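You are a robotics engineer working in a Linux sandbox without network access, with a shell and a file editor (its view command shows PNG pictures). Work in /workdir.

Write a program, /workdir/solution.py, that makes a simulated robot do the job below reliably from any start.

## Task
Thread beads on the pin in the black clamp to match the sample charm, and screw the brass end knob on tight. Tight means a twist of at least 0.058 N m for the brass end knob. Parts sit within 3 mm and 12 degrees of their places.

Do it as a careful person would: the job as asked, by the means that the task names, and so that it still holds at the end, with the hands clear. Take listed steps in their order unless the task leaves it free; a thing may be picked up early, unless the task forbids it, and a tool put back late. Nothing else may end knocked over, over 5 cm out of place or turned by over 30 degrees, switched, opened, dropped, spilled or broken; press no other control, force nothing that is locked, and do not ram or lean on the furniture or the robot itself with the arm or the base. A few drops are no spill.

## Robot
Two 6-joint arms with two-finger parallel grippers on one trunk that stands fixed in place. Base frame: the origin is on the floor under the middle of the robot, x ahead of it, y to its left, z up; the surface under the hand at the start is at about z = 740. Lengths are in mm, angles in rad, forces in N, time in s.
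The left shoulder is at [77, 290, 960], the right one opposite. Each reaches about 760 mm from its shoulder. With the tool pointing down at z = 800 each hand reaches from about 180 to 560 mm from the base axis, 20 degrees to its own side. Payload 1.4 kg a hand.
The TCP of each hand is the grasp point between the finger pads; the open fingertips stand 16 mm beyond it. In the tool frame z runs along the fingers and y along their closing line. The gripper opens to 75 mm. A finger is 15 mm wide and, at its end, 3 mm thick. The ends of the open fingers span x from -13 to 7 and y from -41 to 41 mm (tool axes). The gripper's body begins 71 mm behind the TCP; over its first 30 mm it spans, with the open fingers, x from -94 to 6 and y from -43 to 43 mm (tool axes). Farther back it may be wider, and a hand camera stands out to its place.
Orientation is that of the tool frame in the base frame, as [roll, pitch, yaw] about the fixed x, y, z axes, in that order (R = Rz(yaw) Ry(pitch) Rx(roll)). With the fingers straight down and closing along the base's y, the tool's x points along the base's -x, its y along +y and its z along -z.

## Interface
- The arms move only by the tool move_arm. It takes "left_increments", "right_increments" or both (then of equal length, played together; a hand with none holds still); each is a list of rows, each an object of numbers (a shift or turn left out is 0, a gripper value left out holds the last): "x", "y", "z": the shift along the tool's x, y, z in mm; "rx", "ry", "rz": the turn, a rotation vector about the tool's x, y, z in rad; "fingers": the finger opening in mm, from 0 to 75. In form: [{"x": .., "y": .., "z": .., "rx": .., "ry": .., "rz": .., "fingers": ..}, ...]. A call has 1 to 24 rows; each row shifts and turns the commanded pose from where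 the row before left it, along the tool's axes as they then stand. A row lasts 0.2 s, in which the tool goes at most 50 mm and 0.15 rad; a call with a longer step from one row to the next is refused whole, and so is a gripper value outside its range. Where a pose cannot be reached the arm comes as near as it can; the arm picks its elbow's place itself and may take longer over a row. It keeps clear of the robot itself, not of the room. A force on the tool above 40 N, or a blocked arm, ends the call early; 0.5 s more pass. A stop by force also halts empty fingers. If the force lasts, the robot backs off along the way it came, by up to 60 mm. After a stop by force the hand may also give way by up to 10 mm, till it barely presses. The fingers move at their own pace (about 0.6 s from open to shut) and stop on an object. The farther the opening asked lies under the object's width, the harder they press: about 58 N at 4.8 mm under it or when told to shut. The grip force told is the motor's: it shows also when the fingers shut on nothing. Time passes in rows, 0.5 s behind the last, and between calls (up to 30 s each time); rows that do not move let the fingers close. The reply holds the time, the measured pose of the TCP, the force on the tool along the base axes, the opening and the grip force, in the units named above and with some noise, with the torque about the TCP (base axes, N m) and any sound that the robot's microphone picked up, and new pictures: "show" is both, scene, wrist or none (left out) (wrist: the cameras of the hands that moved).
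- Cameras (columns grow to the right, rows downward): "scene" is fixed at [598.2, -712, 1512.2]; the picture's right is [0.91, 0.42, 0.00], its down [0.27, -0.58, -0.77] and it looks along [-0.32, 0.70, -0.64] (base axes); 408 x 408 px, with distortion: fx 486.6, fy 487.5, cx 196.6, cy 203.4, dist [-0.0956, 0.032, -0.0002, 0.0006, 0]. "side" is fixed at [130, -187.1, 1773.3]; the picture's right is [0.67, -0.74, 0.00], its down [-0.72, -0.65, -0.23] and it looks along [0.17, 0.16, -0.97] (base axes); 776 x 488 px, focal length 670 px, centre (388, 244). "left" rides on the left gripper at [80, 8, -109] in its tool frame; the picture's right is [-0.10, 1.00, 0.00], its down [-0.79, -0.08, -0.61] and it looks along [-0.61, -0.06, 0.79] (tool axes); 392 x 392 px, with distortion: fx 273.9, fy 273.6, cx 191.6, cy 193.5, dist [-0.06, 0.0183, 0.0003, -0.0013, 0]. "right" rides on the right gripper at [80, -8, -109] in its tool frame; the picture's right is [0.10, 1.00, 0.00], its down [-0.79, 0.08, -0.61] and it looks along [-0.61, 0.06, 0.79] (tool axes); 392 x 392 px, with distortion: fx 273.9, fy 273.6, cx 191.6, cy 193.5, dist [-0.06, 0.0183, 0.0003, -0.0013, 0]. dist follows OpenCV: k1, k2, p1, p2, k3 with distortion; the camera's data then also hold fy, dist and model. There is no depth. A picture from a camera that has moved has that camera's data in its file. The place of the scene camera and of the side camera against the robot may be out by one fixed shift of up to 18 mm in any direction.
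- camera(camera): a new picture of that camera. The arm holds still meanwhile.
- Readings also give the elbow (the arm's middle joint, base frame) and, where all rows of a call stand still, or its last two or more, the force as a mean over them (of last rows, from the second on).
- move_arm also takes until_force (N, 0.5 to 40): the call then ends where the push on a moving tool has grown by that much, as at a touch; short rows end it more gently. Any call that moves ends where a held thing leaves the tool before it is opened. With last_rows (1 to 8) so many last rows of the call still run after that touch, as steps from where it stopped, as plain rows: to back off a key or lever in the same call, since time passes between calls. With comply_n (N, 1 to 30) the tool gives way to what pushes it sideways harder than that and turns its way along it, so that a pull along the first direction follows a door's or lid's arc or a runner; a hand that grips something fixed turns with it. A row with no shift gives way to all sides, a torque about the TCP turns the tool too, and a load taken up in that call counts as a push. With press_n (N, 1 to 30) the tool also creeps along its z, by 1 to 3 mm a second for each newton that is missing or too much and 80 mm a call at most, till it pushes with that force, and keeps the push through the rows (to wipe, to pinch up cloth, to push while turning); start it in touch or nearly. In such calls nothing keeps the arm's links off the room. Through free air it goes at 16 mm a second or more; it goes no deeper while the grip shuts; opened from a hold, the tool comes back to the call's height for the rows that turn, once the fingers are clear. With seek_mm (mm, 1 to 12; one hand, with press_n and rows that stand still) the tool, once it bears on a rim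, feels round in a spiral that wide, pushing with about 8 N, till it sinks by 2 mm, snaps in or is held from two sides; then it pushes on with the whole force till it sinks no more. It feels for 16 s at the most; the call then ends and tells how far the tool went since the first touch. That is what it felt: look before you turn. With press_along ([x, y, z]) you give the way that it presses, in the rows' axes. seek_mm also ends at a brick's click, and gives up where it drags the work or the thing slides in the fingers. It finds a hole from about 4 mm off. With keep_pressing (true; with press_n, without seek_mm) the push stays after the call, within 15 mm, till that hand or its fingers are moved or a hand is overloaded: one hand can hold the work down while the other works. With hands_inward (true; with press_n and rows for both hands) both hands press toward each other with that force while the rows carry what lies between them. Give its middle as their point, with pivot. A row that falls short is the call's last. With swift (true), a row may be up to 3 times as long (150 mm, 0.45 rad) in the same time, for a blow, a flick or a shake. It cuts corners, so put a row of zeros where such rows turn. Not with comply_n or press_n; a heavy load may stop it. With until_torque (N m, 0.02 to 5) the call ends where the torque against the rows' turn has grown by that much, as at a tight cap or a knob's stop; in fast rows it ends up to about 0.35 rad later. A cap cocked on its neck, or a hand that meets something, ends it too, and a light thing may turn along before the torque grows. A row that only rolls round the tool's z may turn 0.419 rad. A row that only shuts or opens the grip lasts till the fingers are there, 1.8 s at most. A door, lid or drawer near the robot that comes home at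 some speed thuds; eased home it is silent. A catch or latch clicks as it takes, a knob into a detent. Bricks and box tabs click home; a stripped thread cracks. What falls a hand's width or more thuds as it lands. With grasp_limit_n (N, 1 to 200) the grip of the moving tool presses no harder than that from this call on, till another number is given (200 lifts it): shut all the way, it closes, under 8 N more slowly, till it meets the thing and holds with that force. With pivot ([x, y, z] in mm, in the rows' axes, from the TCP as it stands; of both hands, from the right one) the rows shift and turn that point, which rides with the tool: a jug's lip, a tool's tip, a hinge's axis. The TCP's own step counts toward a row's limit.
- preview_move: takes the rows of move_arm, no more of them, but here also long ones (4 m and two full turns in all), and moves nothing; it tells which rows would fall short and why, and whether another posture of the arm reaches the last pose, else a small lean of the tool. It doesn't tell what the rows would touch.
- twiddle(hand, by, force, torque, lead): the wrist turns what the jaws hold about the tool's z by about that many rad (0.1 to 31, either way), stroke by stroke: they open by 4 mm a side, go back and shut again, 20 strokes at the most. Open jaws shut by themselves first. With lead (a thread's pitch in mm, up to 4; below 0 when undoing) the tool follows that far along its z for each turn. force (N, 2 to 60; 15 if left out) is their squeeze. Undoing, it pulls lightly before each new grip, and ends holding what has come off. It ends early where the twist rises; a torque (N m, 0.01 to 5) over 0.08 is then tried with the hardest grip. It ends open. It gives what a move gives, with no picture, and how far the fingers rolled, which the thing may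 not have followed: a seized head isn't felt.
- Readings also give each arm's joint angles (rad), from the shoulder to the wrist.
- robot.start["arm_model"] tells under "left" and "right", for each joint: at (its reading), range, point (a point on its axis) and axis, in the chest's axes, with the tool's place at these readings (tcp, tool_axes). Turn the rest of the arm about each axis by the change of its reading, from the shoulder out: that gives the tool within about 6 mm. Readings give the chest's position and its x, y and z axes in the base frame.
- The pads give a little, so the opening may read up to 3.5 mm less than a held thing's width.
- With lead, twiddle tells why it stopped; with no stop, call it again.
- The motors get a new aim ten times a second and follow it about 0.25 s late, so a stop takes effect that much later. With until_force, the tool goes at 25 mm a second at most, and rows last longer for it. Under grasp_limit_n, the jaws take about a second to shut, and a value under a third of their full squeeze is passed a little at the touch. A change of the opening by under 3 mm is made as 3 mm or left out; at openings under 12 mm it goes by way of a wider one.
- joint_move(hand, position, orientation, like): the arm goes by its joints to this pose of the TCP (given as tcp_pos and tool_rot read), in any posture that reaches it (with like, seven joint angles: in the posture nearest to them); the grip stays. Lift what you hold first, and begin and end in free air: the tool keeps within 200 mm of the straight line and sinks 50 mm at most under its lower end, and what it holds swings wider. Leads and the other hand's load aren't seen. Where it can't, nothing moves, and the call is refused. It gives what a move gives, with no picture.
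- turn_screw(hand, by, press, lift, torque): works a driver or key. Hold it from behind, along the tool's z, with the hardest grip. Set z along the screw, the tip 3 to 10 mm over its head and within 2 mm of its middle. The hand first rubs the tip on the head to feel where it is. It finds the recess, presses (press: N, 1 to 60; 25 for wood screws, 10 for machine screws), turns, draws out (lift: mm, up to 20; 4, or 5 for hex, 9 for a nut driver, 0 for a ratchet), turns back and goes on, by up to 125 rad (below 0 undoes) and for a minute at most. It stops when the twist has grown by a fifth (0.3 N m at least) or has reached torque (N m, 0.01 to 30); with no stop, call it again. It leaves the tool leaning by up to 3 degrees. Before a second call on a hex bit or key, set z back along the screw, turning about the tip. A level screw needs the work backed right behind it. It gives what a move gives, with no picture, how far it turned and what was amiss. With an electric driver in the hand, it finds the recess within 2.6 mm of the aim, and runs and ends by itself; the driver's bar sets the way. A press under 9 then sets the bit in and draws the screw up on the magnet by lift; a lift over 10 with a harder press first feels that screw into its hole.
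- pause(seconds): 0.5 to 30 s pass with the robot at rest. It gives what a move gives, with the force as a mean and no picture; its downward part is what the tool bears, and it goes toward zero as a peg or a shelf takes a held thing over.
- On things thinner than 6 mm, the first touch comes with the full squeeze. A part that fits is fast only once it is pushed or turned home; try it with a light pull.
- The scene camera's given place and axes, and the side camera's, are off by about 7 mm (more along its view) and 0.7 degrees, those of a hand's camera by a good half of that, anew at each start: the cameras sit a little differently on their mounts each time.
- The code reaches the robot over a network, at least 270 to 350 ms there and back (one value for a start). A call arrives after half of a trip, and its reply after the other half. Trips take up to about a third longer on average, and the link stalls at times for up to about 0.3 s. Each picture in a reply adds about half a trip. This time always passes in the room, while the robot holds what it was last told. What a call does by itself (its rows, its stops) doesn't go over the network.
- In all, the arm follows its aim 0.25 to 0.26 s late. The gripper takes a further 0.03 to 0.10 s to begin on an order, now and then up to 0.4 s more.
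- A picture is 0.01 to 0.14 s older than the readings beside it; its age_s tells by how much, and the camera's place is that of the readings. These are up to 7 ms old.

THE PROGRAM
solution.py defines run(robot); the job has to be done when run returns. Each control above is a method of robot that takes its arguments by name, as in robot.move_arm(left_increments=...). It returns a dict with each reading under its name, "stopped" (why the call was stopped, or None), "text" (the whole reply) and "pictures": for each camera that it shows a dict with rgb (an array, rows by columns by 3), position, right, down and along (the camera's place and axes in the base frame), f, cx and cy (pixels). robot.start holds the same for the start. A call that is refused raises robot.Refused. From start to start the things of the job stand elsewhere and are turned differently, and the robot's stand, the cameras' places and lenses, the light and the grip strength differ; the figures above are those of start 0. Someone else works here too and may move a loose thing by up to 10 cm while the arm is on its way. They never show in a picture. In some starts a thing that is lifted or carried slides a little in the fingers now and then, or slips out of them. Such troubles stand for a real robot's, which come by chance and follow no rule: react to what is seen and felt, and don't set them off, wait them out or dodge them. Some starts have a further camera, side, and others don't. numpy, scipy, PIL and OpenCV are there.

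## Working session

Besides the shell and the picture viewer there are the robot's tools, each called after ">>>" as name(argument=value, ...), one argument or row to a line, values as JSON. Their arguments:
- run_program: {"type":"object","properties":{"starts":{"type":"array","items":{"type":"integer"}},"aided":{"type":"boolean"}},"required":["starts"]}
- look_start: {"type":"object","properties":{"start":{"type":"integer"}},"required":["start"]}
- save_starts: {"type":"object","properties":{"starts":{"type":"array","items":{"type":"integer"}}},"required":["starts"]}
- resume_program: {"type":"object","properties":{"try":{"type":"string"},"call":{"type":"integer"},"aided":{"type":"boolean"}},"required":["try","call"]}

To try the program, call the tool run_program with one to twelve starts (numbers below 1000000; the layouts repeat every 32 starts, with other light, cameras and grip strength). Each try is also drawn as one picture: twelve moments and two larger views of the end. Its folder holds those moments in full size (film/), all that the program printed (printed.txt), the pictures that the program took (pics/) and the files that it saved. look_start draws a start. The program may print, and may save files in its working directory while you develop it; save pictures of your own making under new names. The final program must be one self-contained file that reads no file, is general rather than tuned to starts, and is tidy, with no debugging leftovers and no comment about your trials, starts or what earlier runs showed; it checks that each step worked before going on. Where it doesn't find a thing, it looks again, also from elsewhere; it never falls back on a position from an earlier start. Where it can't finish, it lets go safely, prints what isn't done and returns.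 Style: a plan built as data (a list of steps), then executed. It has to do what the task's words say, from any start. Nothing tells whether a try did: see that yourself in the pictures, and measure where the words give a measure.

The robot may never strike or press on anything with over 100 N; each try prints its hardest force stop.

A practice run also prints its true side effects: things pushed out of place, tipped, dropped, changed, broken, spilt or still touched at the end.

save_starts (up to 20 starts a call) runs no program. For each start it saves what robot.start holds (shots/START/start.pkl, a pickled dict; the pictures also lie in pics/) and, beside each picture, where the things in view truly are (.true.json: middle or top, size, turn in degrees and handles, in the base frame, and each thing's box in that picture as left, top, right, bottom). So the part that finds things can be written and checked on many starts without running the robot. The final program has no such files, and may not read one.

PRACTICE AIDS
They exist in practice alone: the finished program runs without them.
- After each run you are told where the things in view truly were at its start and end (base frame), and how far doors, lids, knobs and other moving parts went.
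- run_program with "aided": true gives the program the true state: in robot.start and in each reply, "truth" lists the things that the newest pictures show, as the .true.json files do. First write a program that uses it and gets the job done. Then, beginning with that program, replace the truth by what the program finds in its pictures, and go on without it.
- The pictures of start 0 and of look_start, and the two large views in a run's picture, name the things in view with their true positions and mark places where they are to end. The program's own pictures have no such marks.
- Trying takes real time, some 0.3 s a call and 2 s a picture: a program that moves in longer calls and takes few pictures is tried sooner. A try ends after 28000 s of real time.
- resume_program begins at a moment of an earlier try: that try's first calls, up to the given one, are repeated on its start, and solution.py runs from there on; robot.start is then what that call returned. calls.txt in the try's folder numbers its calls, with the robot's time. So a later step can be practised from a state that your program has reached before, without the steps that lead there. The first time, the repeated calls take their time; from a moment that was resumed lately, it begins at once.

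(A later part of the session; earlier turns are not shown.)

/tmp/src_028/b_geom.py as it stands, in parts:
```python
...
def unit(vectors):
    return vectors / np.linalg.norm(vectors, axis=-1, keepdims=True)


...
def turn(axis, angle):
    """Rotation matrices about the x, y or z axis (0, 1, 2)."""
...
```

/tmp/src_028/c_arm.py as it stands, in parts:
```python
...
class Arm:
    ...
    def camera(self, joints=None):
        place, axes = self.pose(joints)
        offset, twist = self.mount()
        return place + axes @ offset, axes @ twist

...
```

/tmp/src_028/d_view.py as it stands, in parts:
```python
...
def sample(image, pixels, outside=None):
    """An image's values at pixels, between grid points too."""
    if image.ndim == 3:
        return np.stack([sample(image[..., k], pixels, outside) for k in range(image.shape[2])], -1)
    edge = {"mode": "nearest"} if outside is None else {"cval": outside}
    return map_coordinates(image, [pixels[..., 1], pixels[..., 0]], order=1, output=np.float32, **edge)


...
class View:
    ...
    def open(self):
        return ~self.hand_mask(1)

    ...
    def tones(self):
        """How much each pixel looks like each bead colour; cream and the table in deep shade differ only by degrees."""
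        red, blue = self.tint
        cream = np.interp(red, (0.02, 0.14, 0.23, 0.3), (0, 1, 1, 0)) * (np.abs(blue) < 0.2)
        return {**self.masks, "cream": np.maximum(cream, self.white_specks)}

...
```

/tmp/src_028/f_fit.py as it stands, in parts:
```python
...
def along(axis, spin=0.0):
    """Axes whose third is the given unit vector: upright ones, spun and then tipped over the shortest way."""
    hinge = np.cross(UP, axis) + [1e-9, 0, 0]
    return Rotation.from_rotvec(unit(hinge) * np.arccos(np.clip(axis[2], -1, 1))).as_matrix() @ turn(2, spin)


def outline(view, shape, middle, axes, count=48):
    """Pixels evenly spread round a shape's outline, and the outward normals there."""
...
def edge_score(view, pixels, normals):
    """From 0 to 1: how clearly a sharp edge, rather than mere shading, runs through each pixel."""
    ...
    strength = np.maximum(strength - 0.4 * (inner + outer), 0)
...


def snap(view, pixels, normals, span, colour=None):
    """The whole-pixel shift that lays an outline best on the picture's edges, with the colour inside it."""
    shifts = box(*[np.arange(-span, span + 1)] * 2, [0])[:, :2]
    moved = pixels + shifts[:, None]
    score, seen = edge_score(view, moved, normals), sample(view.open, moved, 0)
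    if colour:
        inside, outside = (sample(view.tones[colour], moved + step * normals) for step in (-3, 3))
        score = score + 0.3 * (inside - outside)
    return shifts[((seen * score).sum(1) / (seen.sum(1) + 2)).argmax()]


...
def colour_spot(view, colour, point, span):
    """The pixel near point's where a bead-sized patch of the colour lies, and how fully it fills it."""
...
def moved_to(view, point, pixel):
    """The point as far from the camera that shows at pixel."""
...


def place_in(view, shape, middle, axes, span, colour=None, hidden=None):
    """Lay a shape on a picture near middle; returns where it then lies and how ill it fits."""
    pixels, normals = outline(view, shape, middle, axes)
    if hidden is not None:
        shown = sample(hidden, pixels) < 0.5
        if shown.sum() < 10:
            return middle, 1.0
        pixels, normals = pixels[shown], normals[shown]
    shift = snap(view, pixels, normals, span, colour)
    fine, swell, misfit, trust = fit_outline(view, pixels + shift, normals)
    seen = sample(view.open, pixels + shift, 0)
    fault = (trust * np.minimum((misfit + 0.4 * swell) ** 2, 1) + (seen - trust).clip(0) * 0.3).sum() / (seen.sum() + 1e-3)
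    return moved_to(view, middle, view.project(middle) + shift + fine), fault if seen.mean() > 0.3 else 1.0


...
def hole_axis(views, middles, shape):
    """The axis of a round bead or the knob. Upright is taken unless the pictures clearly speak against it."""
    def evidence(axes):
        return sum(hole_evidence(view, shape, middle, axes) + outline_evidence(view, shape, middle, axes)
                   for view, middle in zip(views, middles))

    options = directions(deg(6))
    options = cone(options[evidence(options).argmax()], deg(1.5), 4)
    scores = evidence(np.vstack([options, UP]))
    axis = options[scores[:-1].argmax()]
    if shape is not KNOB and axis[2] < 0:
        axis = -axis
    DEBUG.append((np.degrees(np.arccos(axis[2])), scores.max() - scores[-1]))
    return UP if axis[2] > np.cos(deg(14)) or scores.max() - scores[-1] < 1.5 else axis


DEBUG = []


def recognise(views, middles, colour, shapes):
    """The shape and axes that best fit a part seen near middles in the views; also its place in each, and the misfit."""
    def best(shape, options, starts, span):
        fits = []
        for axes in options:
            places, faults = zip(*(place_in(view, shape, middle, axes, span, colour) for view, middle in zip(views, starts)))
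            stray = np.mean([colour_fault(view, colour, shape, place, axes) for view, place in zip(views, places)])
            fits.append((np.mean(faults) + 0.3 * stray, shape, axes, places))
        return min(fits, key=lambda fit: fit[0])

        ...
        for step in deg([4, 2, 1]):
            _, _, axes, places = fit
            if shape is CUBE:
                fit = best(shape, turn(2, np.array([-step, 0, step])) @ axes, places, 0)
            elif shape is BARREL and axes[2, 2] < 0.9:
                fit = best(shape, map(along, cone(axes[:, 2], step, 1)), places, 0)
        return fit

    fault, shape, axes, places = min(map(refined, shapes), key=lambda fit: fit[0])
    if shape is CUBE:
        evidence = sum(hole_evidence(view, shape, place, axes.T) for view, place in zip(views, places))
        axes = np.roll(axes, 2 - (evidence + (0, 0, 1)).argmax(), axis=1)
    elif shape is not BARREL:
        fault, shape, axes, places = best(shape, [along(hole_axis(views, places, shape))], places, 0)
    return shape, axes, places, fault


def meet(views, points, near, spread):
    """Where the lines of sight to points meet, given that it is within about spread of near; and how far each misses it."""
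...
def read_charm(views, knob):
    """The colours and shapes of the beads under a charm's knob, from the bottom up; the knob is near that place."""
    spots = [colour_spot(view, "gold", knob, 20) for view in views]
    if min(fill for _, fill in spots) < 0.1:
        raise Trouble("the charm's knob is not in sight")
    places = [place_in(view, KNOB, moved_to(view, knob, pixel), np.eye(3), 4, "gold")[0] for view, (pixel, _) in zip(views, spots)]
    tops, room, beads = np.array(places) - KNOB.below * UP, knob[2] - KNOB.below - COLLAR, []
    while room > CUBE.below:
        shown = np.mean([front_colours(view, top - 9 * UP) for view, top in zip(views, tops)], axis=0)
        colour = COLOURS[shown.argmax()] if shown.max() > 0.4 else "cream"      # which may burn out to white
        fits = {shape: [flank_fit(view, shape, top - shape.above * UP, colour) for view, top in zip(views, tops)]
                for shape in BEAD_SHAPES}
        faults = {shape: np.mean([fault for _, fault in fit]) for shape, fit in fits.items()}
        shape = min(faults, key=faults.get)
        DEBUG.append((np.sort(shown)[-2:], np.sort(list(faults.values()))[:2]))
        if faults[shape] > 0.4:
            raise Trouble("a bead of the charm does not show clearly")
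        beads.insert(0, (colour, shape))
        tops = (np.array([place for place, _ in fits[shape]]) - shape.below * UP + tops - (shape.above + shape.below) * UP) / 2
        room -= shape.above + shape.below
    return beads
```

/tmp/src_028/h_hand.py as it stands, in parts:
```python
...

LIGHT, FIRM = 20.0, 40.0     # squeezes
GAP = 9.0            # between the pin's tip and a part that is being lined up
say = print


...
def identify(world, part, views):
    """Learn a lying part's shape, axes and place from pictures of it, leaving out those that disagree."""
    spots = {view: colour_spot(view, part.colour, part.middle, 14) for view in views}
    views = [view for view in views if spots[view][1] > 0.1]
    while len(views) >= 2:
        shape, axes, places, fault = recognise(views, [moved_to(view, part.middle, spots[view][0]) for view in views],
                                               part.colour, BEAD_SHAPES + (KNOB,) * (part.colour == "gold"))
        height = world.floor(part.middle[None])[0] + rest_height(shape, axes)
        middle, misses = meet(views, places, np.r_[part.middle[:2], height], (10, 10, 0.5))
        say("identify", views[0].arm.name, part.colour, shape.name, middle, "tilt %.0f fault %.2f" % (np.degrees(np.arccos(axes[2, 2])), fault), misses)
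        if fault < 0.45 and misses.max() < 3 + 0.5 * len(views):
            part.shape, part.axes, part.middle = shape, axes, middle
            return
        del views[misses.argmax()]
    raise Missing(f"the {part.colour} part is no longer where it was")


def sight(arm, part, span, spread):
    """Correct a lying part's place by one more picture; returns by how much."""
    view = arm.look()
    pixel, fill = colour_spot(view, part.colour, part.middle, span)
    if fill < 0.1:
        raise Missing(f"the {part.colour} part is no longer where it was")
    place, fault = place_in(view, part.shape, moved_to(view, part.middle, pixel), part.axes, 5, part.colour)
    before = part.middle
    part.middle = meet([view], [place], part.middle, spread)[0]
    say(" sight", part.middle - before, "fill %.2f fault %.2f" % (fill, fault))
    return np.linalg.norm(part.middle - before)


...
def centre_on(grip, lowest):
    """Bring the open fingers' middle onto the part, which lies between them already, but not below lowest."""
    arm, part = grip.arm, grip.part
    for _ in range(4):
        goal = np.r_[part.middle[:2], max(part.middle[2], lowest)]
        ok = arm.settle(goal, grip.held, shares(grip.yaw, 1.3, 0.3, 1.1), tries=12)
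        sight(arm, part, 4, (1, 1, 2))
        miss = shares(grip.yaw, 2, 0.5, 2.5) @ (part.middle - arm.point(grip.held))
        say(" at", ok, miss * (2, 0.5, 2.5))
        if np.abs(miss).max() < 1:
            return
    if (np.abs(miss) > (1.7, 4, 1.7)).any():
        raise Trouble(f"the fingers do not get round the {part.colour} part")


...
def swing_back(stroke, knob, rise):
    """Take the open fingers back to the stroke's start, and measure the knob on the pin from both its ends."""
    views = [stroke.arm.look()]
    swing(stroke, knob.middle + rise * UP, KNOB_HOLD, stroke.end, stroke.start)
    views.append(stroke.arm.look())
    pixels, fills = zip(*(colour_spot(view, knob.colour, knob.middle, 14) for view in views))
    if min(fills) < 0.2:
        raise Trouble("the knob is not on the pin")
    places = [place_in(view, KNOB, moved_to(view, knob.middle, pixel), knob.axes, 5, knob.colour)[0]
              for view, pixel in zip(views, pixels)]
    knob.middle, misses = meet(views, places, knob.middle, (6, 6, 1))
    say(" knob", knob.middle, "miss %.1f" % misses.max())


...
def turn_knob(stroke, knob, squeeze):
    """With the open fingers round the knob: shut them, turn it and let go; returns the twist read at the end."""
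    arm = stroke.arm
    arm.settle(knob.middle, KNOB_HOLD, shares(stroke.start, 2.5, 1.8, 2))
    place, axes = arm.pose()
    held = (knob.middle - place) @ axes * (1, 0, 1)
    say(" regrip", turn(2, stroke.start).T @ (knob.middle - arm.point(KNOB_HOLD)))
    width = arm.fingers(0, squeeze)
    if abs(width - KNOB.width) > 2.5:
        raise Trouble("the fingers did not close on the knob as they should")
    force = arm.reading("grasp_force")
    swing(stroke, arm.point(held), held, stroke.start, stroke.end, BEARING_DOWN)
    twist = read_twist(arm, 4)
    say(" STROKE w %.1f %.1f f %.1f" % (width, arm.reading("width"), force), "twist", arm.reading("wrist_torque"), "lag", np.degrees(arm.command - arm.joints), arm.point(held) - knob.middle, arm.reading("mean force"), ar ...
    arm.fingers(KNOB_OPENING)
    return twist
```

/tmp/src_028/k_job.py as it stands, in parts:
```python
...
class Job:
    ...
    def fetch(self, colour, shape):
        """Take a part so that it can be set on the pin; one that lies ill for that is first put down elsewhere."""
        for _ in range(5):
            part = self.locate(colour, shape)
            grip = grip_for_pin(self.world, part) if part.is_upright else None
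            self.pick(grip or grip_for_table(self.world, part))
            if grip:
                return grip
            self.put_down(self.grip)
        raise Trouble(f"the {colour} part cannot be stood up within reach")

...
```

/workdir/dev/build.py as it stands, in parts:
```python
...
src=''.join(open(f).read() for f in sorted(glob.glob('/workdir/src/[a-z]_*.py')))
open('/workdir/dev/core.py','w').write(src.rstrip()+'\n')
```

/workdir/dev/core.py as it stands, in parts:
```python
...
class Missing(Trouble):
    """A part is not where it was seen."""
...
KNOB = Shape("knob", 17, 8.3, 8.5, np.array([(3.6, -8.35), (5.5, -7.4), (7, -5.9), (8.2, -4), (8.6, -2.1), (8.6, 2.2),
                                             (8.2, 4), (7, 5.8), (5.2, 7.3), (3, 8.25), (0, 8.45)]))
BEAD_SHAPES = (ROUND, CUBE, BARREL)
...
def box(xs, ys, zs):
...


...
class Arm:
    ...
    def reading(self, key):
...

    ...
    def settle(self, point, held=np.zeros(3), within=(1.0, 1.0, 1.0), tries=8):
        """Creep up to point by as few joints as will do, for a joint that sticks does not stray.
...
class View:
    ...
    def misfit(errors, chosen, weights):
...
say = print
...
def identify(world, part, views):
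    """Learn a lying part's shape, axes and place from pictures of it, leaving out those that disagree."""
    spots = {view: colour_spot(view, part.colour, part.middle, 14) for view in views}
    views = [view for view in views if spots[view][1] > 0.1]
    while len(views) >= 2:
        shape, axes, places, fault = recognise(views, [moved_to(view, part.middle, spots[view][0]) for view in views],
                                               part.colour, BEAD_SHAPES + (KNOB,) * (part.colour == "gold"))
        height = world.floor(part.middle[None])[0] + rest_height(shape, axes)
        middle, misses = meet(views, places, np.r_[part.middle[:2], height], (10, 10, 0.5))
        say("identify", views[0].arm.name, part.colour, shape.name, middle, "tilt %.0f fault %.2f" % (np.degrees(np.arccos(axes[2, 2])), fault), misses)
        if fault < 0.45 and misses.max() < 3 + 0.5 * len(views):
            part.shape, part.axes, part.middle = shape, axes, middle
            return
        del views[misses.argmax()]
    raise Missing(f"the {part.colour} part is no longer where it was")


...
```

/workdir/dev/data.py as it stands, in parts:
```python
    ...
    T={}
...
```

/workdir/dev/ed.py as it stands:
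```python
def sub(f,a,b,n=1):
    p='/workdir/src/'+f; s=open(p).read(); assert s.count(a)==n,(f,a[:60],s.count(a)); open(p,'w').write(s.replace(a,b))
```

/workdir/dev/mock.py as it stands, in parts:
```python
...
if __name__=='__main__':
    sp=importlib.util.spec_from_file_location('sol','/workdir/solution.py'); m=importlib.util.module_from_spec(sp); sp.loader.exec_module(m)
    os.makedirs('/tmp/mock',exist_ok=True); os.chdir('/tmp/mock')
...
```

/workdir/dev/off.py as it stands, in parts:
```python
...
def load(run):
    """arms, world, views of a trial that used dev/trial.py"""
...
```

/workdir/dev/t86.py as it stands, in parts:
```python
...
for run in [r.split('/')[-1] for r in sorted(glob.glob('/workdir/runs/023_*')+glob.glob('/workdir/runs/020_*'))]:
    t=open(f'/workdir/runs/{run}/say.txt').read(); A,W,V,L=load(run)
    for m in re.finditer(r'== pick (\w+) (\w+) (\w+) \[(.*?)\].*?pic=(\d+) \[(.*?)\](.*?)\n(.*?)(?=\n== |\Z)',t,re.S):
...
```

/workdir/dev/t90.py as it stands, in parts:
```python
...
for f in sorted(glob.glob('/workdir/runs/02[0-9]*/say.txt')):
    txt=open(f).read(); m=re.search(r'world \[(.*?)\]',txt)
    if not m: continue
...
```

```bash
cd /workdir/dev; cat > t100.py <<'E'
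"""replay sights before a grasp; old against new"""
from off import *
import sys,re,os
def score_at(view,shape,middle,axes,colour):
    pixels,normals=C.outline(view,shape,middle,axes)
    score,seen=C.edge_score(view,pixels,normals),C.sample(view.open,pixels,0)
    inside,outside=(C.sample(view.tones[colour],pixels+step*normals) for step in (-3,3))
    return (seen*score).sum()/(seen.sum()+2),(seen*(inside-outside)).sum()/(seen.sum()+2)
SH={s.name:s for s in C.BEAD_SHAPES+(C.KNOB,)}
R=[]
for run in sys.argv[1:]:
    A,W,V,L=load(run); lines=open(f'/workdir/runs/{run}/say.txt').read().split('\n')
    for n,l in enumerate(lines):
        m=re.match(r'== pick (\w+) (\w+) .*pic=(\d+) \[(.*?)\] (\(.*\))',l)
        if not m: continue
        colour,shape,pic=m[1],SH[m[2]],int(m[3]); mid=np.array(m[4].split(),float); name,cen,yaw,tilt=eval(m[5])
        if tilt>5 and shape is not C.ROUND: continue
        axes=C.turn(2,np.radians(yaw)); k=0
        for l2 in lines[n+1:n+14]:
            if l2.startswith(('==','TROUBLE',' width')) and not (l2.startswith('TROUBLE') and 'no longer' in l2): break
            if l2.startswith(' touch'): mid=mid+(0,0,float(l2.split()[1])*(abs(float(l2.split()[1]))<12))
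            if not l2.startswith((' sight','TROUBLE')): continue
            v=V[pic+k]; span=(14,6,6,12,4,4,4,4,4)[k]
            t=v.meta['truth'].get(name); moved=np.linalg.norm(np.array(t['centre'])-cen) if t else -1
            px,fill=C.colour_spot(v,colour,mid,span)
            old,fo=C.place_in(v,shape,C.moved_to(v,mid,px),axes,5,colour)
            new,fn=C.place_in(v,shape,mid,axes,9,colour)
            R.append(dict(run=run,pic=pic+k,k=k,colour=colour,shape=shape.name,moved=moved,fill=fill,mid=mid,axes=axes,old=old,new=new,fo=fo,fn=fn,so=score_at(v,shape,old,axes,colour),sn=score_at(v,shape,new,axes,colour),
                 none=score_at(v,shape,C.place_in(v,shape,mid+np.cross(C.UP,C.unit(mid-v.camera()[0]))*-0+C.unit((mid-v.camera()[0])*(1,1,0))*-35,axes,9,colour)[0],axes,colour)))
            if l2.startswith('TROUBLE'): break
            mid=mid+np.array(re.search(r'\[(.*?)\]',l2)[1].split(),float); k+=1
pickle.dump(R,open('/tmp/sights_%d.pkl'%os.getpid(),'wb'))
E
rm -f /tmp/sights_*; (timeout 500 python t100.py $(cd ../runs; ls -d 028_*) &  timeout 500 python t100.py $(cd ../runs; ls -d 024_*); wait) 2>&1 | tail; cat > t101.py <<'E'
from off import *
R=[r for f in glob.glob('/tmp/sights_*.pkl') for r in pickle.load(open(f,'rb'))]
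print(len(R))
for r in R:
    if np.linalg.norm(r['old']-r['new'])>1 or r['fill']<0.1:
        print(r['run'],r['pic'],r['k'],r['colour'],r['shape'],'moved %.0f fill %.2f'%(r['moved'],r['fill']),'old %.1f'%np.linalg.norm(r['old']-r['mid']),np.array(r['so']),'new %.1f'%np.linalg.norm(r['new']-r['mid']),np.array(r['sn']))
for c in C.COLOURS:
    S=[r for r in R if r['colour']==c and r['moved']<2]
    print(c,len(S),np.percentile([r['sn'][0] for r in S],[0,2,10,50,100]),np.percentile([r['sn'][0]+0.3*r['sn'][1] for r in S],[0,2,10,50,100]),'none',np.percentile([r['none'][0] for r in S],[50,90,98,100]))
E
python t101.py
```

```text
340
024_start64 120 0 teal barrel moved 17 fill 0.59 old 15.1 [0.62 0.96] new 5.3 [0.24 0.03]
024_start82 43 0 red round moved 18 fill 0.56 old 16.2 [0.74 0.96] new 5.5 [0.38 0.02]
024_start87 50 3 red round moved 0 fill 0.65 old 6.2 [0.62 0.29] new 5.2 [0.35 0.27]
red 91 [0.35 0.62 0.66 0.74 0.81] [0.43 0.68 0.84 0.99 1.1 ] none [0.18 0.27 0.4  0.42]
teal 39 [0.6  0.61 0.62 0.69 0.8 ] [0.7  0.7  0.71 0.93 1.04] none [0.17 0.27 0.27 0.28]
blue 40 [0.64 0.66 0.7  0.77 0.84] [0.66 0.7  0.73 0.94 1.12] none [0.2  0.27 0.35 0.37]
gold 79 [0.61 0.62 0.67 0.74 0.8 ] [0.88 0.9  0.94 1.02 1.09] none [0.14 0.2  0.28 0.43]
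cream 72 [0.46 0.5  0.53 0.63 0.77] [0.63 0.65 0.72 0.81 0.99] none [0.16 0.22 0.26 0.27]
```

```bash
cd /workdir/dev; ls /tmp/sights_*; ls -d ../runs/028_*; (timeout 500 python t100.py 028_start100 028_start102 028_start103 028_start106 &  timeout 500 python t100.py 028_start110 028_start112 028_start114 028_start98; wait) 2>&1 | tail; ls /tmp/sights_*; python t101.py
```

```text
/tmp/sights_11795.pkl
../runs/028_start100
../runs/028_start102
../runs/028_start103
../runs/028_start106
../runs/028_start110
../runs/028_start112
../runs/028_start114
../runs/028_start98
/tmp/sights_11795.pkl
/tmp/sights_11826.pkl
/tmp/sights_11827.pkl
720
028_start110 36 0 red round moved 45 fill -0.00 old 4.4 [0.18 0.  ] new 4.6 [0.23 0.  ]
028_start112 100 3 cream cube moved 0 fill 0.53 old 2.5 [0.6 0.5] new 0.9 [0.57 0.47]
028_start114 94 3 teal barrel moved 0 fill 0.05 old 1.9 [0.72 0.03] new 1.9 [0.72 0.02]
028_start100 58 3 cream cube moved 0 fill 0.34 old 10.4 [0.21 0.34] new 3.5 [0.57 0.04]
028_start100 70 0 cream cube moved 0 fill 0.37 old 1.0 [0.45 0.45] new 1.7 [0.46 0.4 ]
028_start100 72 2 cream cube moved 0 fill 0.07 old 1.6 [ 0.48 -0.06] new 1.9 [0.5  0.02]
028_start100 145 3 blue cube moved 0 fill -0.00 old 0.6 [0.78 0.  ] new 0.6 [0.78 0.  ]
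028_start106 129 4 blue cube moved 0 fill 0.40 old 1.2 [0.67 0.2 ] new 2.2 [0.6  0.42]
024_start64 120 0 teal barrel moved 17 fill 0.59 old 15.1 [0.62 0.96] new 5.3 [0.24 0.03]
024_start82 43 0 red round moved 18 fill 0.56 old 16.2 [0.74 0.96] new 5.5 [0.38 0.02]
024_start87 50 3 red round moved 0 fill 0.65 old 6.2 [0.62 0.29] new 5.2 [0.35 0.27]
red 156 [0.35 0.63 0.67 0.75 0.84] [0.43 0.69 0.85 1.   1.13] none [0.17 0.27 0.39 0.42]
teal 91 [0.6  0.62 0.65 0.74 0.85] [0.7  0.7  0.73 0.91 1.09] none [0.18 0.26 0.27 0.36]
blue 90 [0.6  0.64 0.69 0.78 0.85] [0.66 0.71 0.75 0.93 1.12] none [0.21 0.27 0.35 0.37]
gold 174 [0.59 0.62 0.66 0.74 0.8 ] [0.82 0.9  0.94 1.02 1.09] none [0.17 0.25 0.3  0.43]
cream 184 [0.45 0.49 0.53 0.63 0.84] [0.51 0.6  0.67 0.81 1.01] none [0.16 0.24 0.29 0.31]
```

```bash
cd /workdir; grep -H "^identify" runs/02[0-9]_*/say.txt | sed -E 's/runs\/([^/]*)\/say.txt:identify (\w+) (\w+) (\w+) .*tilt ([0-9]+) fault ([0-9.]+)(.*)/\6 \1 \3 \4 \5 \7/' | sort -rn | head -40; grep -h TROUBLE runs/02[348]_*/say.txt | cut -d' ' -f2- | sed -E 's/thread the \w+ \w+ bead/bead/' | sort | uniq -c | sort -rn
```

```text
0.49 020_start0 cream barrel 91  [3.66 3.47]
0.44 028_start100 cream cube 0  [1.06 0.72 0.65]
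0.41 028_start100 cream cube 0  [1.04 0.54 0.63]
0.40 028_start100 cream cube 0  [ 5.26  5.44 10.6 ]
0.38 028_start100 cream cube 0  [0.54 0.36 0.51]
0.38 024_start63 blue cube 0  [0.97 0.94 1.35]
0.38 023_start40 cream cube 0  [0.67 0.09 0.49]
0.37 020_start0 gold knob 152  [0.83 0.78 0.54 1.44 1.37 0.23 1.08]
0.36 028_start100 cream cube 0  [0.63 0.61]
0.35 020_start0 gold knob 150  [0.58 0.8  0.16]
0.33 023_start50 gold barrel 0  [1.05 1.07]
0.33 023_start49 cream round 0  [1.03 0.73 0.4 ]
0.29 028_start102 blue cube 0  [0.34 0.13 0.41]
0.29 028_start100 blue cube 0  [0.15 0.55 0.36]
0.29 020_start12 blue cube 0  [0.11 0.34 0.39]
0.28 024_start53 cream cube 0  [0.02 0.43 0.41]
0.28 024_start53 blue cube 0  [0.37 0.41 0.78]
0.28 023_start58 cream cube 0  [1.42 1.07 0.62]
0.28 023_start58 cream cube 0  [1.3  0.34 0.63]
0.28 023_start56 cream round 0  [3.87 2.14 1.61]
0.28 020_start3 cream cube 0  [0.26 0.48 0.73]
0.28 020_start13 blue cube 0  [0.31 0.51 0.24]
0.27 028_start110 gold knob 0  [0.19 0.18 0.32]
0.27 028_start100 blue cube 0  [0.69 0.9  1.56]
0.27 024_start48 red cube 0  [0.58 0.34 0.64]
0.27 024_start48 red cube 0  [0.43 0.45 0.78]
0.27 023_start56 blue cube 90  [1.06 0.75 1.44]
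0.27 023_start49 blue cube 0  [0.44 0.12 0.5 ]
0.27 023_start40 blue cube 0  [0.7  0.81 0.74]
0.26 028_start98 blue cube 0  [0.68 0.72 0.21]
0.26 028_start100 blue cube 0  [0.42 0.53 0.36]
0.26 024_start48 red cube 0  [0.71 0.34 0.8 ]
0.26 023_start58 blue cube 0  [0.18 0.31 0.24]
0.26 023_start50 gold knob 87  [1.78 1.13 1.48]
0.26 020_start5 blue cube 0  [0.61 1.09 1.44]
0.26 020_start13 gold knob 0  [0.59 0.21 0.55]
0.25 028_start110 gold knob 0  [0.64 0.42 0.13 2.17 0.54 0.42 0.46]
0.25 024_start88 blue cube 0  [0.81 1.67 0.87]
0.25 024_start88 blue cube 0  [0.32 0.36 0.42]
0.25 024_start53 cream round 0  [0.16 0.5  0.52]
     11 bead no red round part is to be found
      7 bead the cream part is no longer where it was
      5 screw the end knob on tight the fingers did not close on the gold part as they should
      5 bead the right arm did not get where it was sent
      4 bead no cream round part is to be found
      2 bead the pin does not go into the hole
      2 bead the fingers bear on something
      2 bead the cream part has been moved, and may have rolled over
      2 bead the blue part is no longer where it was
      1 screw the end knob on tight the knob is not on the pin
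      1 screw the end knob on tight the gold part cannot be stood up within reach
      1 bead the teal part is no longer where it was
      1 bead the red part is no longer where it was
      1 bead the left hand finds no place to look from
      1 bead the fingers did not close on the red part as they should
      1 bead the bead is not on the pin
```

```bash
cd /workdir/dev; python - <<'E'
from ed import sub
sub('f_fit.py','''def snap(view, pixels, normals, span, colour=None):
    """The whole-pixel shift that lays an outline best on the picture's edges, with the colour inside it."""
    shifts = box(*[np.arange(-span, span + 1)] * 2, [0])[:, :2]
    moved = pixels + shifts[:, None]
    score, seen = edge_score(view, moved, normals), sample(view.open, moved, 0)
    if colour:
        inside, outside = (sample(view.tones[colour], moved + step * normals) for step in (-3, 3))
        score = score + 0.3 * (inside - outside)
    return shifts[((seen * score).sum(1) / (seen.sum(1) + 2)).argmax()]
''','''def outline_score(view, pixels, normals, colour):
    """How well outlines lie on the picture's edges, with the colour inside them."""
    inside, outside = (sample(view.tones[colour], pixels + step * normals) for step in (-3, 3))
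    score, seen = edge_score(view, pixels, normals) + 0.3 * (inside - outside), sample(view.open, pixels, 0)
    return (seen * score).sum(-1) / (seen.sum(-1) + 2)


def clearness(view, shape, middle, axes, colour):
    """How clearly a picture shows this very thing at middle."""
    return outline_score(view, *outline(view, shape, middle, axes), colour)
''')
sub('f_fit.py','''    shift = snap(view, pixels, normals, span, colour)
''','''    shifts = box(*[np.arange(-span, span + 1)] * 2, [0])[:, :2]
    shift = shifts[outline_score(view, pixels + shifts[:, None], normals, colour).argmax()]
''')
sub('f_fit.py','span, colour=None, hidden=None):','span, colour, hidden=None):')
E
grep -n "place_in(" ../src/*.py | cut -c1-170; sh lint.sh; cd /workdir/dev; cat > t102.py <<'E'
"""replay inspections: clearness"""
from off import *
import sys,re,os
for run in sys.argv[1:]:
    A,W,V,L=load(run); lines=open(f'/workdir/runs/{run}/say.txt').read().split('\n')
    for n,l in enumerate(lines):
        m=re.match(r'== inspect (\w+) .*pic=(\d+)',l)
        if not m or not lines[n+1].startswith('identify'): continue
        colour,pic=m[1],int(m[2])
        if colour not in ('cream','blue'): continue
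        mid=np.array(re.search(r'\[(.*?)\]',lines[n+1])[1].split(),float); views=V[pic:pic+3]
        out=[]
        for guess in (mid,)+((mid+(0,38,0),)*(colour=='cream')):
            spots=[C.colour_spot(v,colour,guess,14) for v in views]
            shape,axes,places,fault=C.recognise(views,[C.moved_to(v,guess,s[0]) for v,s in zip(views,spots)],colour,C.BEAD_SHAPES)
            out+=[shape.name,'fault %.2f'%fault,'fill',np.array([s[1] for s in spots]),'clear',np.array([C.clearness(v,shape,p,axes,colour) for v,p in zip(views,places)]),'|']
        print(run,pic,colour,*out,flush=True)
E
(timeout 550 python t102.py 028_start100 028_start102 023_start40 023_start49 024_start63 028_start110 > /tmp/a.txt &  timeout 550 python t102.py 024_start53 023_start58 023_start56 028_start112 028_start114 028_start98 > /tmp/b.txt; wait) 2>&1 | tail; cat /tmp/a.txt /tmp/b.txt
```

```text
../src/f_fit.py:91:def place_in(view, shape, middle, axes, span, colour, hidden=None):
../src/f_fit.py:187:            places, faults = zip(*(place_in(view, shape, middle, axes, span, colour) for view, middle in zip(views, starts)))
../src/f_fit.py:331:    return min((place_in(view, shape, middle, axes, 3, colour, hidden) for axes in spins), key=lambda fit: fit[1])
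../src/f_fit.py:339:    places = [place_in(view, KNOB, moved_to(view, knob, pixel), np.eye(3), 4, "gold")[0] for view, (pixel, _) in zip(views, spots)]
../src/h_hand.py:43:    place, fault = place_in(view, part.shape, moved_to(view, part.middle, pixel), part.axes, 5, part.colour)
../src/h_hand.py:113:    (seen, fault), (slid, slid_fault) = (place_in(view, part.shape, middle, axes @ grip.part_axes, span, part.colour)
../src/h_hand.py:254:    places = [place_in(view, KNOB, moved_to(view, knob.middle, pixel), knob.axes, 5, knob.colour)[0]
028_start100 30 blue cube fault 0.27 fill [0.66 0.67 0.75] clear [0.81 0.9  0.93] |
028_start100 33 cream round fault 0.14 fill [0.64 0.66 0.65] clear [0.95 0.87 0.93] | cube fault 0.58 fill [-0.01  0.02  0.03] clear [0.16 0.26 0.15] |
028_start100 52 cream cube fault 0.39 fill [0.19 0.29 0.35] clear [0.46 0.59 0.65] | barrel fault 0.55 fill [-0.    0.    0.01] clear [0.09 0.15 0.23] |
028_start100 61 cream cube fault 0.39 fill [0.38 0.41 0.4 ] clear [0.55 0.67 0.25] | barrel fault 0.56 fill [-0. -0. -0.] clear [0.13 0.12 0.1 ] |
028_start100 67 cream cube fault 0.42 fill [0.28 0.32 0.4 ] clear [0.45 0.59 0.62] | barrel fault 0.55 fill [-0.    0.01  0.02] clear [0.08 0.16 0.21] |
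028_start100 75 cream cube fault 0.44 fill [0.17 0.34 0.47] clear [0.39 0.6  0.68] | barrel fault 0.56 fill [-0.    0.01  0.02] clear [0.06 0.17 0.22] |
028_start100 139 blue cube fault 0.27 fill [0.66 0.67 0.75] clear [0.82 0.97 0.91] |
028_start100 148 blue cube fault 0.26 fill [0.67 0.71 0.76] clear [0.85 0.95 0.91] |
028_start100 167 cream round fault 0.17 fill [0.62 0.66 0.64] clear [0.92 0.89 0.9 ] | cube fault 0.57 fill [-0.01  0.01  0.05] clear [0.16 0.24 0.42] |
028_start102 33 blue cube fault 0.27 fill [0.7  0.6  0.75] clear [0.87 0.88 1.08] |
028_start102 63 cream round fault 0.19 fill [0.59 0.58 0.56] clear [0.92 0.81 0.84] | barrel fault 0.56 fill [ 0.06 -0.01  0.03] clear [0.14 0.19 0.18] |
028_start102 66 cream cube fault 0.22 fill [0.49 0.53 0.52] clear [0.88 0.83 0.86] | cube fault 0.56 fill [0.28 0.03 0.19] clear [0.28 0.23 0.38] |
028_start102 124 blue cube fault 0.14 fill [0.71 0.72 0.73] clear [1.06 1.05 1.07] |
028_start102 142 cream round fault 0.20 fill [0.61 0.64 0.57] clear [0.92 0.76 0.81] | barrel fault 0.56 fill [ 0.05  0.01 -0.  ] clear [0.15 0.17 0.24] |
023_start40 33 cream cube fault 0.38 fill [0.47 0.47 0.22] clear [0.49 0.68 0.53] | barrel fault 0.57 fill [-0.   -0.    0.02] clear [0.21 0.09 0.7 ] |
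023_start40 61 cream cube fault 0.16 fill [0.67 0.59 0.54] clear [1.07 0.83 0.78] | barrel fault 0.49 fill [-0.    0.06  0.11] clear [0.07 0.28 0.33] |
023_start40 124 blue cube fault 0.24 fill [0.73 0.75 0.74] clear [0.76 1.   0.93] |
023_start40 149 cream round fault 0.13 fill [0.67 0.69 0.66] clear [0.7  0.95 0.89] | barrel fault 0.54 fill [-0.    0.05  0.06] clear [0.18 0.22 0.17] |
023_start49 30 cream round fault 0.33 fill [0.44 0.4  0.46] clear [0.66 0.6  0.63] | barrel fault 0.57 fill [-0.   -0.    0.23] clear [0.19 0.16 0.15] |
023_start49 68 cream cube fault 0.16 fill [0.67 0.65 0.48] clear [0.93 0.86 0.85] | barrel fault 0.59 fill [-0.   -0.    0.04] clear [0.11 0.1  0.26] |
023_start49 135 blue cube fault 0.25 fill [0.73 0.73 0.77] clear [0.87 1.03 1.  ] |
023_start49 160 cream round fault 0.13 fill [0.71 0.6  0.62] clear [0.96 1.   0.96] | barrel fault 0.59 fill [-0. -0.  0.] clear [0.12 0.09 0.12] |
024_start63 30 cream round fault 0.13 fill [0.66 0.58 0.58] clear [1.02 0.66 0.85] | cube fault 0.57 fill [-0.    0.04 -0.  ] clear [0.07 0.32 0.09] |
024_start63 59 cream cube fault 0.19 fill [0.68 0.7  0.64] clear [0.89 0.87 0.8 ] | barrel fault 0.57 fill [ 0.01 -0.    0.05] clear [0.12 0.09 0.14] |
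024_start63 137 blue cube fault 0.27 fill [0.72 0.75 0.75] clear [0.89 1.01 0.91] |
024_start63 155 cream round fault 0.14 fill [0.64 0.49 0.57] clear [0.9  0.68 0.78] | cube fault 0.59 fill [-0.    0.03 -0.  ] clear [0.07 0.39 0.1 ] |
028_start110 30 blue cube fault 0.14 fill [0.66 0.64 0.74] clear [0.94 1.11 1.1 ] |
028_start110 106 cream round fault 0.07 fill [0.68 0.63 0.59] clear [1.14 1.11 1.09] | barrel fault 0.63 fill [0.   0.01 0.01] clear [0.22 0.27 0.4 ] |
028_start110 109 cream cube fault 0.18 fill [0.64 0.67 0.26] clear [1.03 0.99 0.86] | barrel fault 0.58 fill [0.04 0.03 0.03] clear [0.09 0.13 0.09] |
028_start110 166 blue cube fault 0.13 fill [0.7  0.68 0.74] clear [0.96 1.11 1.11] |
028_start110 185 cream round fault 0.07 fill [0.69 0.67 0.56] clear [1.14 1.13 1.1 ] | barrel fault 0.64 fill [0.   0.   0.01] clear [0.22 0.21 0.16] |
024_start53 77 cream round fault 0.17 fill [0.55 0.6  0.72] clear [0.96 0.81 0.84] | barrel fault 0.57 fill [0.06 0.05 0.02] clear [0.18 0.2  0.2 ] |
024_start53 80 cream cube fault 0.26 fill [0.62 0.59 0.46] clear [0.74 0.85 0.83] | round fault 0.60 fill [ 0.03 -0.   -0.  ] clear [0.17 0.14 0.17] |
024_start53 147 blue cube fault 0.25 fill [0.7  0.75 0.76] clear [0.8  1.01 1.03] |
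024_start53 166 cream round fault 0.26 fill [0.55 0.56 0.58] clear [0.98 0.93 0.85] | cube fault 0.59 fill [0.03 0.04 0.04] clear [0.16 0.14 0.19] |
023_start58 55 cream round fault 0.12 fill [0.68 0.68 0.6 ] clear [1.01 0.95 0.9 ] | barrel fault 0.60 fill [0.02 0.01 0.02] clear [0.13 0.1  0.1 ] |
023_start58 58 cream cube fault 0.26 fill [0.51 0.42 0.54] clear [0.62 0.58 0.58] | barrel fault 0.57 fill [-0. -0. -0.] clear [0.18 0.14 0.13] |
023_start58 109 cream cube fault 0.26 fill [0.5  0.47 0.51] clear [0.68 0.72 0.74] | barrel fault 0.57 fill [-0. -0. -0.] clear [0.14 0.13 0.15] |
023_start58 176 blue cube fault 0.25 fill [0.73 0.74 0.76] clear [0.77 0.9  0.93] |
023_start58 201 cream round fault 0.15 fill [0.69 0.69 0.53] clear [0.99 0.95 0.89] | barrel fault 0.60 fill [0.01 0.02 0.02] clear [0.1  0.09 0.13] |
023_start56 68 cream round fault 0.22 fill [0.46 0.45 0.46] clear [0.66 0.64 0.74] | barrel fault 0.58 fill [-0. -0. -0.] clear [0.09 0.23 0.08] |
023_start56 71 cream cube fault 0.15 fill [0.66 0.64 0.34] clear [0.89 0.88 0.73] | cube fault 0.59 fill [-0.   -0.    0.14] clear [0.1  0.1  0.23] |
023_start56 172 blue cube fault 0.18 fill [0.66 0.76 0.75] clear [1.05 0.86 0.96] |
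023_start56 178 blue cube fault 0.22 fill [0.66 0.77 0.77] clear [1.01 0.85 0.93] |
023_start56 219 blue barrel fault 0.08 fill [0.62 0.62 0.54] clear [1.07 1.05 1.11] |
023_start56 242 blue cube fault 0.20 fill [0.7  0.77 0.74] clear [0.96 1.04 0.94] |
023_start56 259 blue cube fault 0.17 fill [0.74 0.73 0.75] clear [1.   0.97 1.07] |
023_start56 277 cream round fault 0.28 fill [0.45 0.45 0.47] clear [0.71 0.64 0.8 ] | cube fault 0.58 fill [-0. -0. -0.] clear [0.1  0.26 0.07] |
023_start56 284 cream round fault 0.23 fill [0.43 0.42 0.52] clear [0.69 0.66 0.77] | barrel fault 0.59 fill [-0. -0. -0.] clear [0.1  0.08 0.1 ] |
023_start56 291 cream round fault 0.20 fill [0.43 0.5  0.45] clear [0.73 0.81 0.8 ] | barrel fault 0.59 fill [-0. -0. -0.] clear [0.15 0.07 0.09] |
023_start56 304 cream round fault 0.24 fill [0.46 0.45 0.49] clear [0.75 0.62 0.73] | barrel fault 0.58 fill [-0. -0. -0.] clear [0.16 0.21 0.07] |
023_start56 316 cream round fault 0.20 fill [0.44 0.49 0.53] clear [0.75 0.79 0.81] | barrel fault 0.59 fill [-0. -0. -0.] clear [0.2  0.07 0.09] |
028_start112 94 cream cube fault 0.20 fill [0.57 0.61 0.3 ] clear [0.89 0.85 0.74] | barrel fault 0.57 fill [ 0.01 -0.   -0.  ] clear [0.06 0.12 0.16] |
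028_start112 149 blue cube fault 0.21 fill [0.63 0.69 0.68] clear [0.85 1.04 1.  ] |
028_start112 165 cream round fault 0.07 fill [0.73 0.77 0.74] clear [1.04 1.13 1.15] | barrel fault 0.57 fill [-0.    0.02  0.04] clear [0.16 0.13 0.19] |
028_start112 171 cream round fault 0.18 fill [0.65 0.65 0.66] clear [0.98 0.96 0.93] | barrel fault 0.58 fill [-0.    0.01  0.01] clear [0.13 0.2  0.31] |
028_start114 56 cream round fault 0.15 fill [0.63 0.64 0.47] clear [1.   0.98 0.89] | cube fault 0.57 fill [0.02 0.08 0.06] clear [0.07 0.26 0.25] |
028_start114 59 cream cube fault 0.18 fill [0.65 0.65 0.64] clear [0.69 0.88 0.65] | barrel fault 0.58 fill [ 0.02  0.03 -0.  ] clear [0.07 0.09 0.1 ] |
028_start114 133 blue cube fault 0.23 fill [0.73 0.76 0.77] clear [0.91 0.96 1.06] |
028_start114 155 cream round fault 0.14 fill [0.64 0.63 0.47] clear [0.99 0.99 0.89] | cube fault 0.56 fill [0.01 0.07 0.06] clear [0.07 0.27 0.28] |
028_start98 46 cream round fault 0.15 fill [0.61 0.64 0.69] clear [0.95 0.92 0.92] | cube fault 0.55 fill [0.09 0.09 0.11] clear [0.25 0.28 0.33] |
028_start98 49 cream cube fault 0.20 fill [0.33 0.48 0.52] clear [0.75 0.87 0.91] | barrel fault 0.59 fill [-0. -0. -0.] clear [0.13 0.09 0.11] |
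028_start98 101 blue cube fault 0.27 fill [0.69 0.69 0.76] clear [0.84 1.01 0.94] |
028_start98 124 cream round fault 0.16 fill [0.59 0.6  0.68] clear [0.97 0.89 0.87] | cube fault 0.56 fill [0.09 0.08 0.11] clear [0.23 0.28 0.31] |
```

```bash
cd /workdir/dev; python - <<'E'
from ed import sub
sub('h_hand.py','''    views = [view for view in views if spots[view][1] > 0.1]
    while len(views) >= 2:
        shape, axes, places, fault = recognise(views, [moved_to(view, part.middle, spots[view][0]) for view in views],
                                               part.colour, BEAD_SHAPES + (KNOB,) * (part.colour == "gold"))
''','''    views = [view for view in views if spots[view][1] > 0.05]
    while len(views) >= 2:
        shape, axes, places = recognise(views, [moved_to(view, part.middle, spots[view][0]) for view in views],
                                        part.colour, BEAD_SHAPES + (KNOB,) * (part.colour == "gold"))
        clear = np.median([clearness(view, shape, place, axes, part.colour) for view, place in zip(views, places)])
''')
sub('h_hand.py','''"tilt %.0f fault %.2f" % (np.degrees(np.arccos(axes[2, 2])), fault), misses)
        if fault < 0.45 and''','''"tilt %.0f clear %.2f" % (np.degrees(np.arccos(axes[2, 2])), clear), misses)
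        if clear > CLEAR and''')
sub('h_hand.py','''    if fill < 0.1:
        raise Missing(f"the {part.colour} part is no longer where it was")
    place, fault = place_in(view, part.shape, moved_to(view, part.middle, pixel), part.axes, 5, part.colour)
    before = part.middle
    part.middle = meet([view], [place], part.middle, spread)[0]
    say(" sight", part.middle - before, "fill %.2f fault %.2f" % (fill, fault))
''','''    places = [place_in(view, part.shape, start, part.axes, reach, part.colour)[0]
              for start, reach in ((moved_to(view, part.middle, pixel), 5), (part.middle, 9))]
    scores = [clearness(view, part.shape, place, part.axes, part.colour) for place in places]
    if fill < 0.1 and max(scores) < CLEAR:
        raise Missing(f"the {part.colour} part is no longer where it was")
    before, part.middle = part.middle, meet([view], [places[np.argmax(scores)]], part.middle, spread)[0]
    say(" sight", part.middle - before, "fill %.2f clear" % fill, np.array(scores))
''')
sub('h_hand.py','''LIGHT, FIRM = 20.0, 40.0     # squeezes
GAP = 9.0            # between the pin's tip and a part that is being lined up
''','''LIGHT, FIRM = 20.0, 40.0    # squeezes
GAP = 9.0                   # between the pin's tip and a part that is being lined up
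CLEAR = 0.4                 # an outline that shows less clearly than this is not there
''')
sub('h_hand.py','        ok = arm.settle(goal','        arm.settle(goal')
sub('h_hand.py','say(" at", ok, miss','say(" at", miss')
sub('h_hand.py','''    force = arm.reading("grasp_force")
''','')
sub('h_hand.py','''say(" STROKE w %.1f %.1f f %.1f" % (width, arm.reading("width"), force),''','''say(" STROKE w %.1f %.1f f %.1f" % (width, arm.reading("width"), arm.reading("grasp_force")),''')
sub('h_hand.py','''    knob.middle, misses = meet(views, places, knob.middle, (6, 6, 1))
    say(" knob", knob.middle, "miss %.1f" % misses.max())''','''    knob.middle = meet(views, places, knob.middle, (6, 6, 1))[0]
    say(" knob", knob.middle)''')
sub('f_fit.py','''    fault, shape, axes, places = min(map(refined, shapes), key=lambda fit: fit[0])''','''    _, shape, axes, places = min(map(refined, shapes), key=lambda fit: fit[0])''')
sub('f_fit.py','''        fault, shape, axes, places = best(shape, [along(hole_axis(views, places, shape))], places, 0)
    return shape, axes, places, fault''','''        _, shape, axes, places = best(shape, [along(hole_axis(views, places, shape))], places, 0)
    return shape, axes, places''')
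sub('f_fit.py','''in the views; also its place in each, and the misfit."""''','''in the views, and its place in each."""''')
sub('f_fit.py','''    DEBUG.append((np.degrees(np.arccos(axis[2])), scores.max() - scores[-1]))
''','')
sub('f_fit.py','''DEBUG = []


''','')
sub('f_fit.py','''        DEBUG.append((np.sort(shown)[-2:], np.sort(list(faults.values()))[:2]))
''','')
sub('k_job.py','''        for _ in range(5):
            part = self.locate''','''        for _ in range(8):
            part = self.locate''')
E
cat build.py; cat > final.py <<'E'
"""src -> solution.py without the log lines"""
import re,subprocess
subprocess.run('sh /workdir/dev/lint.sh',shell=True)
s=open('/workdir/dev/core.py').read()
s='\n'.join(l for l in s.split('\n') if not re.match(r'\s*say(\(| = )',l))
s=re.sub(r'\n{4,}','\n\n\n',s)
open('/workdir/dev/final_solution.py','w').write(s)
compile(s,'solution.py','exec')
print(len(s.split('\n')),'lines; longest',max(map(len,s.split('\n'))), 'over 130:',sum(len(l)>130 for l in s.split('\n')), 'over 120:',sum(len(l)>120 for l in s.split('\n')))
E
python final.py; python -m pyflakes final_solution.py; grep -n "say\|DEBUG" final_solution.py; grep -n "STROKE\|twist" ../runs/028_start*/say.txt | grep " twist [0-9-]" | awk -F: '{a[$1]=a[$1]" "$3} END{for(k in a) print k, a[k]}' | sed -E 's/ +twist / /g; s/ idle [0-9.-]+//g' | cut -c1-260
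```

```text
import glob,sys
src=''.join(open(f).read() for f in sorted(glob.glob('/workdir/src/[a-z]_*.py')))
open('/workdir/dev/core.py','w').write(src.rstrip()+'\n')
2169 lines; longest 142 over 130: 6 over 120: 37
../runs/028_start110/say.txt -0.009 -0.012 -0.004 -0.002 -0.009 0.011 -0.009 -0.012 0.013 -0.004 -0.012 -0.014 -0.022 0.013 0.036 0.088 0.016 0.031 0.013 0.036 0.151 0.076 0.058 0.076 0.116 0.113 0.153
../runs/028_start100/say.txt -0.004 0.006 -0.004 0.003 0.008 -0.009 -0.024 -0.029 -0.002 -0.007 -0.004 0.018 0.011 0.008 0.016 0.011 -0.009 0.013 0.023 0.011 0.061 0.126 0.198 0.136
../runs/028_start106/say.txt 0.016 0.006 0.016 0.023 0.013 0.013 0.011 0.016 0.008 0.033 0.013 0.018 0.003 0.013 0.001 0.013 0.018 0.013 0.006 0.021 0.091 0.201 0.158 0.146
../runs/028_start114/say.txt 0.011 0.008 0.013 0.003 0.003 0.016 0.011 0.026 0.026 0.021 -0.004 0.016 0.018 0.021 0.001 0.028 0.018 0.021 0.011 0.036 0.083 0.128 0.133
../runs/028_start98/say.txt 0.015 0.017 0.002 0.022 0.025 0.010 0.022 0.017 0.015 0.010 0.020 0.010 0.037 0.002 0.025 0.070 0.130 0.168 0.172
../runs/028_start112/say.txt -0.000 0.007 0.005 -0.000 0.005 0.005 0.010 0.012 0.017 0.007 0.022 0.015 0.010 -0.000 0.005 -0.010 0.010 0.002 -0.000 0.062 0.085 0.072 0.150 0.138 0.065 0.042 0.045 0.208 0.225 0.155
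../runs/028_start103/say.txt 0.003 0.016 0.016 0.008 -0.004 0.021 -0.007 0.011 0.016 0.003 0.013 0.013 0.011 0.006 0.046 0.116 0.136 0.168
../runs/028_start102/say.txt -0.030 -0.010 -0.000 0.007 -0.013 -0.005 0.002 -0.023 -0.003 -0.023 0.002 -0.000 -0.000 0.010 0.050 0.130 0.127 0.097
python3.13: No module named pyflakes
```

```bash
cd /workdir; for r in 102 110 112; do echo $r; grep " true\| twist [0-9-]" runs/028_start$r/say.txt | tail -n 22 | sed -E 's/ true \(\[[^]]*\], ([-0-9.]*), [0-9]*\) (.*)/turned \2/; s/ idle.*//' | tr '\n' ' '; echo; done; awk 'length>125 {print FILENAME": "FNR": "length}' src/*.py
```

```text
102
turned 149.0  twist -0.023 turned 151.0  twist -0.003 turned 149.0  twist -0.023 turned 149.0  twist 0.002 turned 151.0  twist -0.000 turned 149.0  twist -0.000 turned 151.0  twist 0.010 turned 150.0  twist 0.050 turned 133.0  twist 0.130 turned 38.0  twist 0.127 turned 9.0  twist 0.097 
110
turned 39.0  twist 0.016 turned 24.0  twist 0.031 turned 3.0  twist 0.013 turned 2.0  twist 0.036 turned 2.0  twist 0.151 turned 27.0  twist 0.076 turned 10.0  twist 0.058 turned 1.0  twist 0.076 turned 5.0  twist 0.116 turned 10.0  twist 0.113 turned 2.0  twist 0.153 
112
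turned 110.0  twist 0.062 turned 108.0  twist 0.085 turned 39.0  twist 0.072 turned 25.0  twist 0.150 turned 29.0  twist 0.138 turned 14.0  twist 0.065 turned 7.0  twist 0.042 turned 1.0  twist 0.045 turned 1.0  twist 0.208 turned 20.0  twist 0.225 turned 4.0  twist 0.155 
src/e_world.py: 109: 131
src/e_world.py: 241: 129
src/f_fit.py: 252: 139
src/f_fit.py: 325: 142
src/f_fit.py: 335: 131
src/f_fit.py: 347: 127
src/g_plan.py: 152: 126
src/g_plan.py: 174: 134
src/g_plan.py: 194: 127
src/h_hand.py: 31: 152
src/h_hand.py: 93: 137
src/h_hand.py: 168: 134
src/h_hand.py: 291: 262
src/k_job.py: 132: 139
src/k_job.py: 175: 128
src/k_job.py: 176: 127
```

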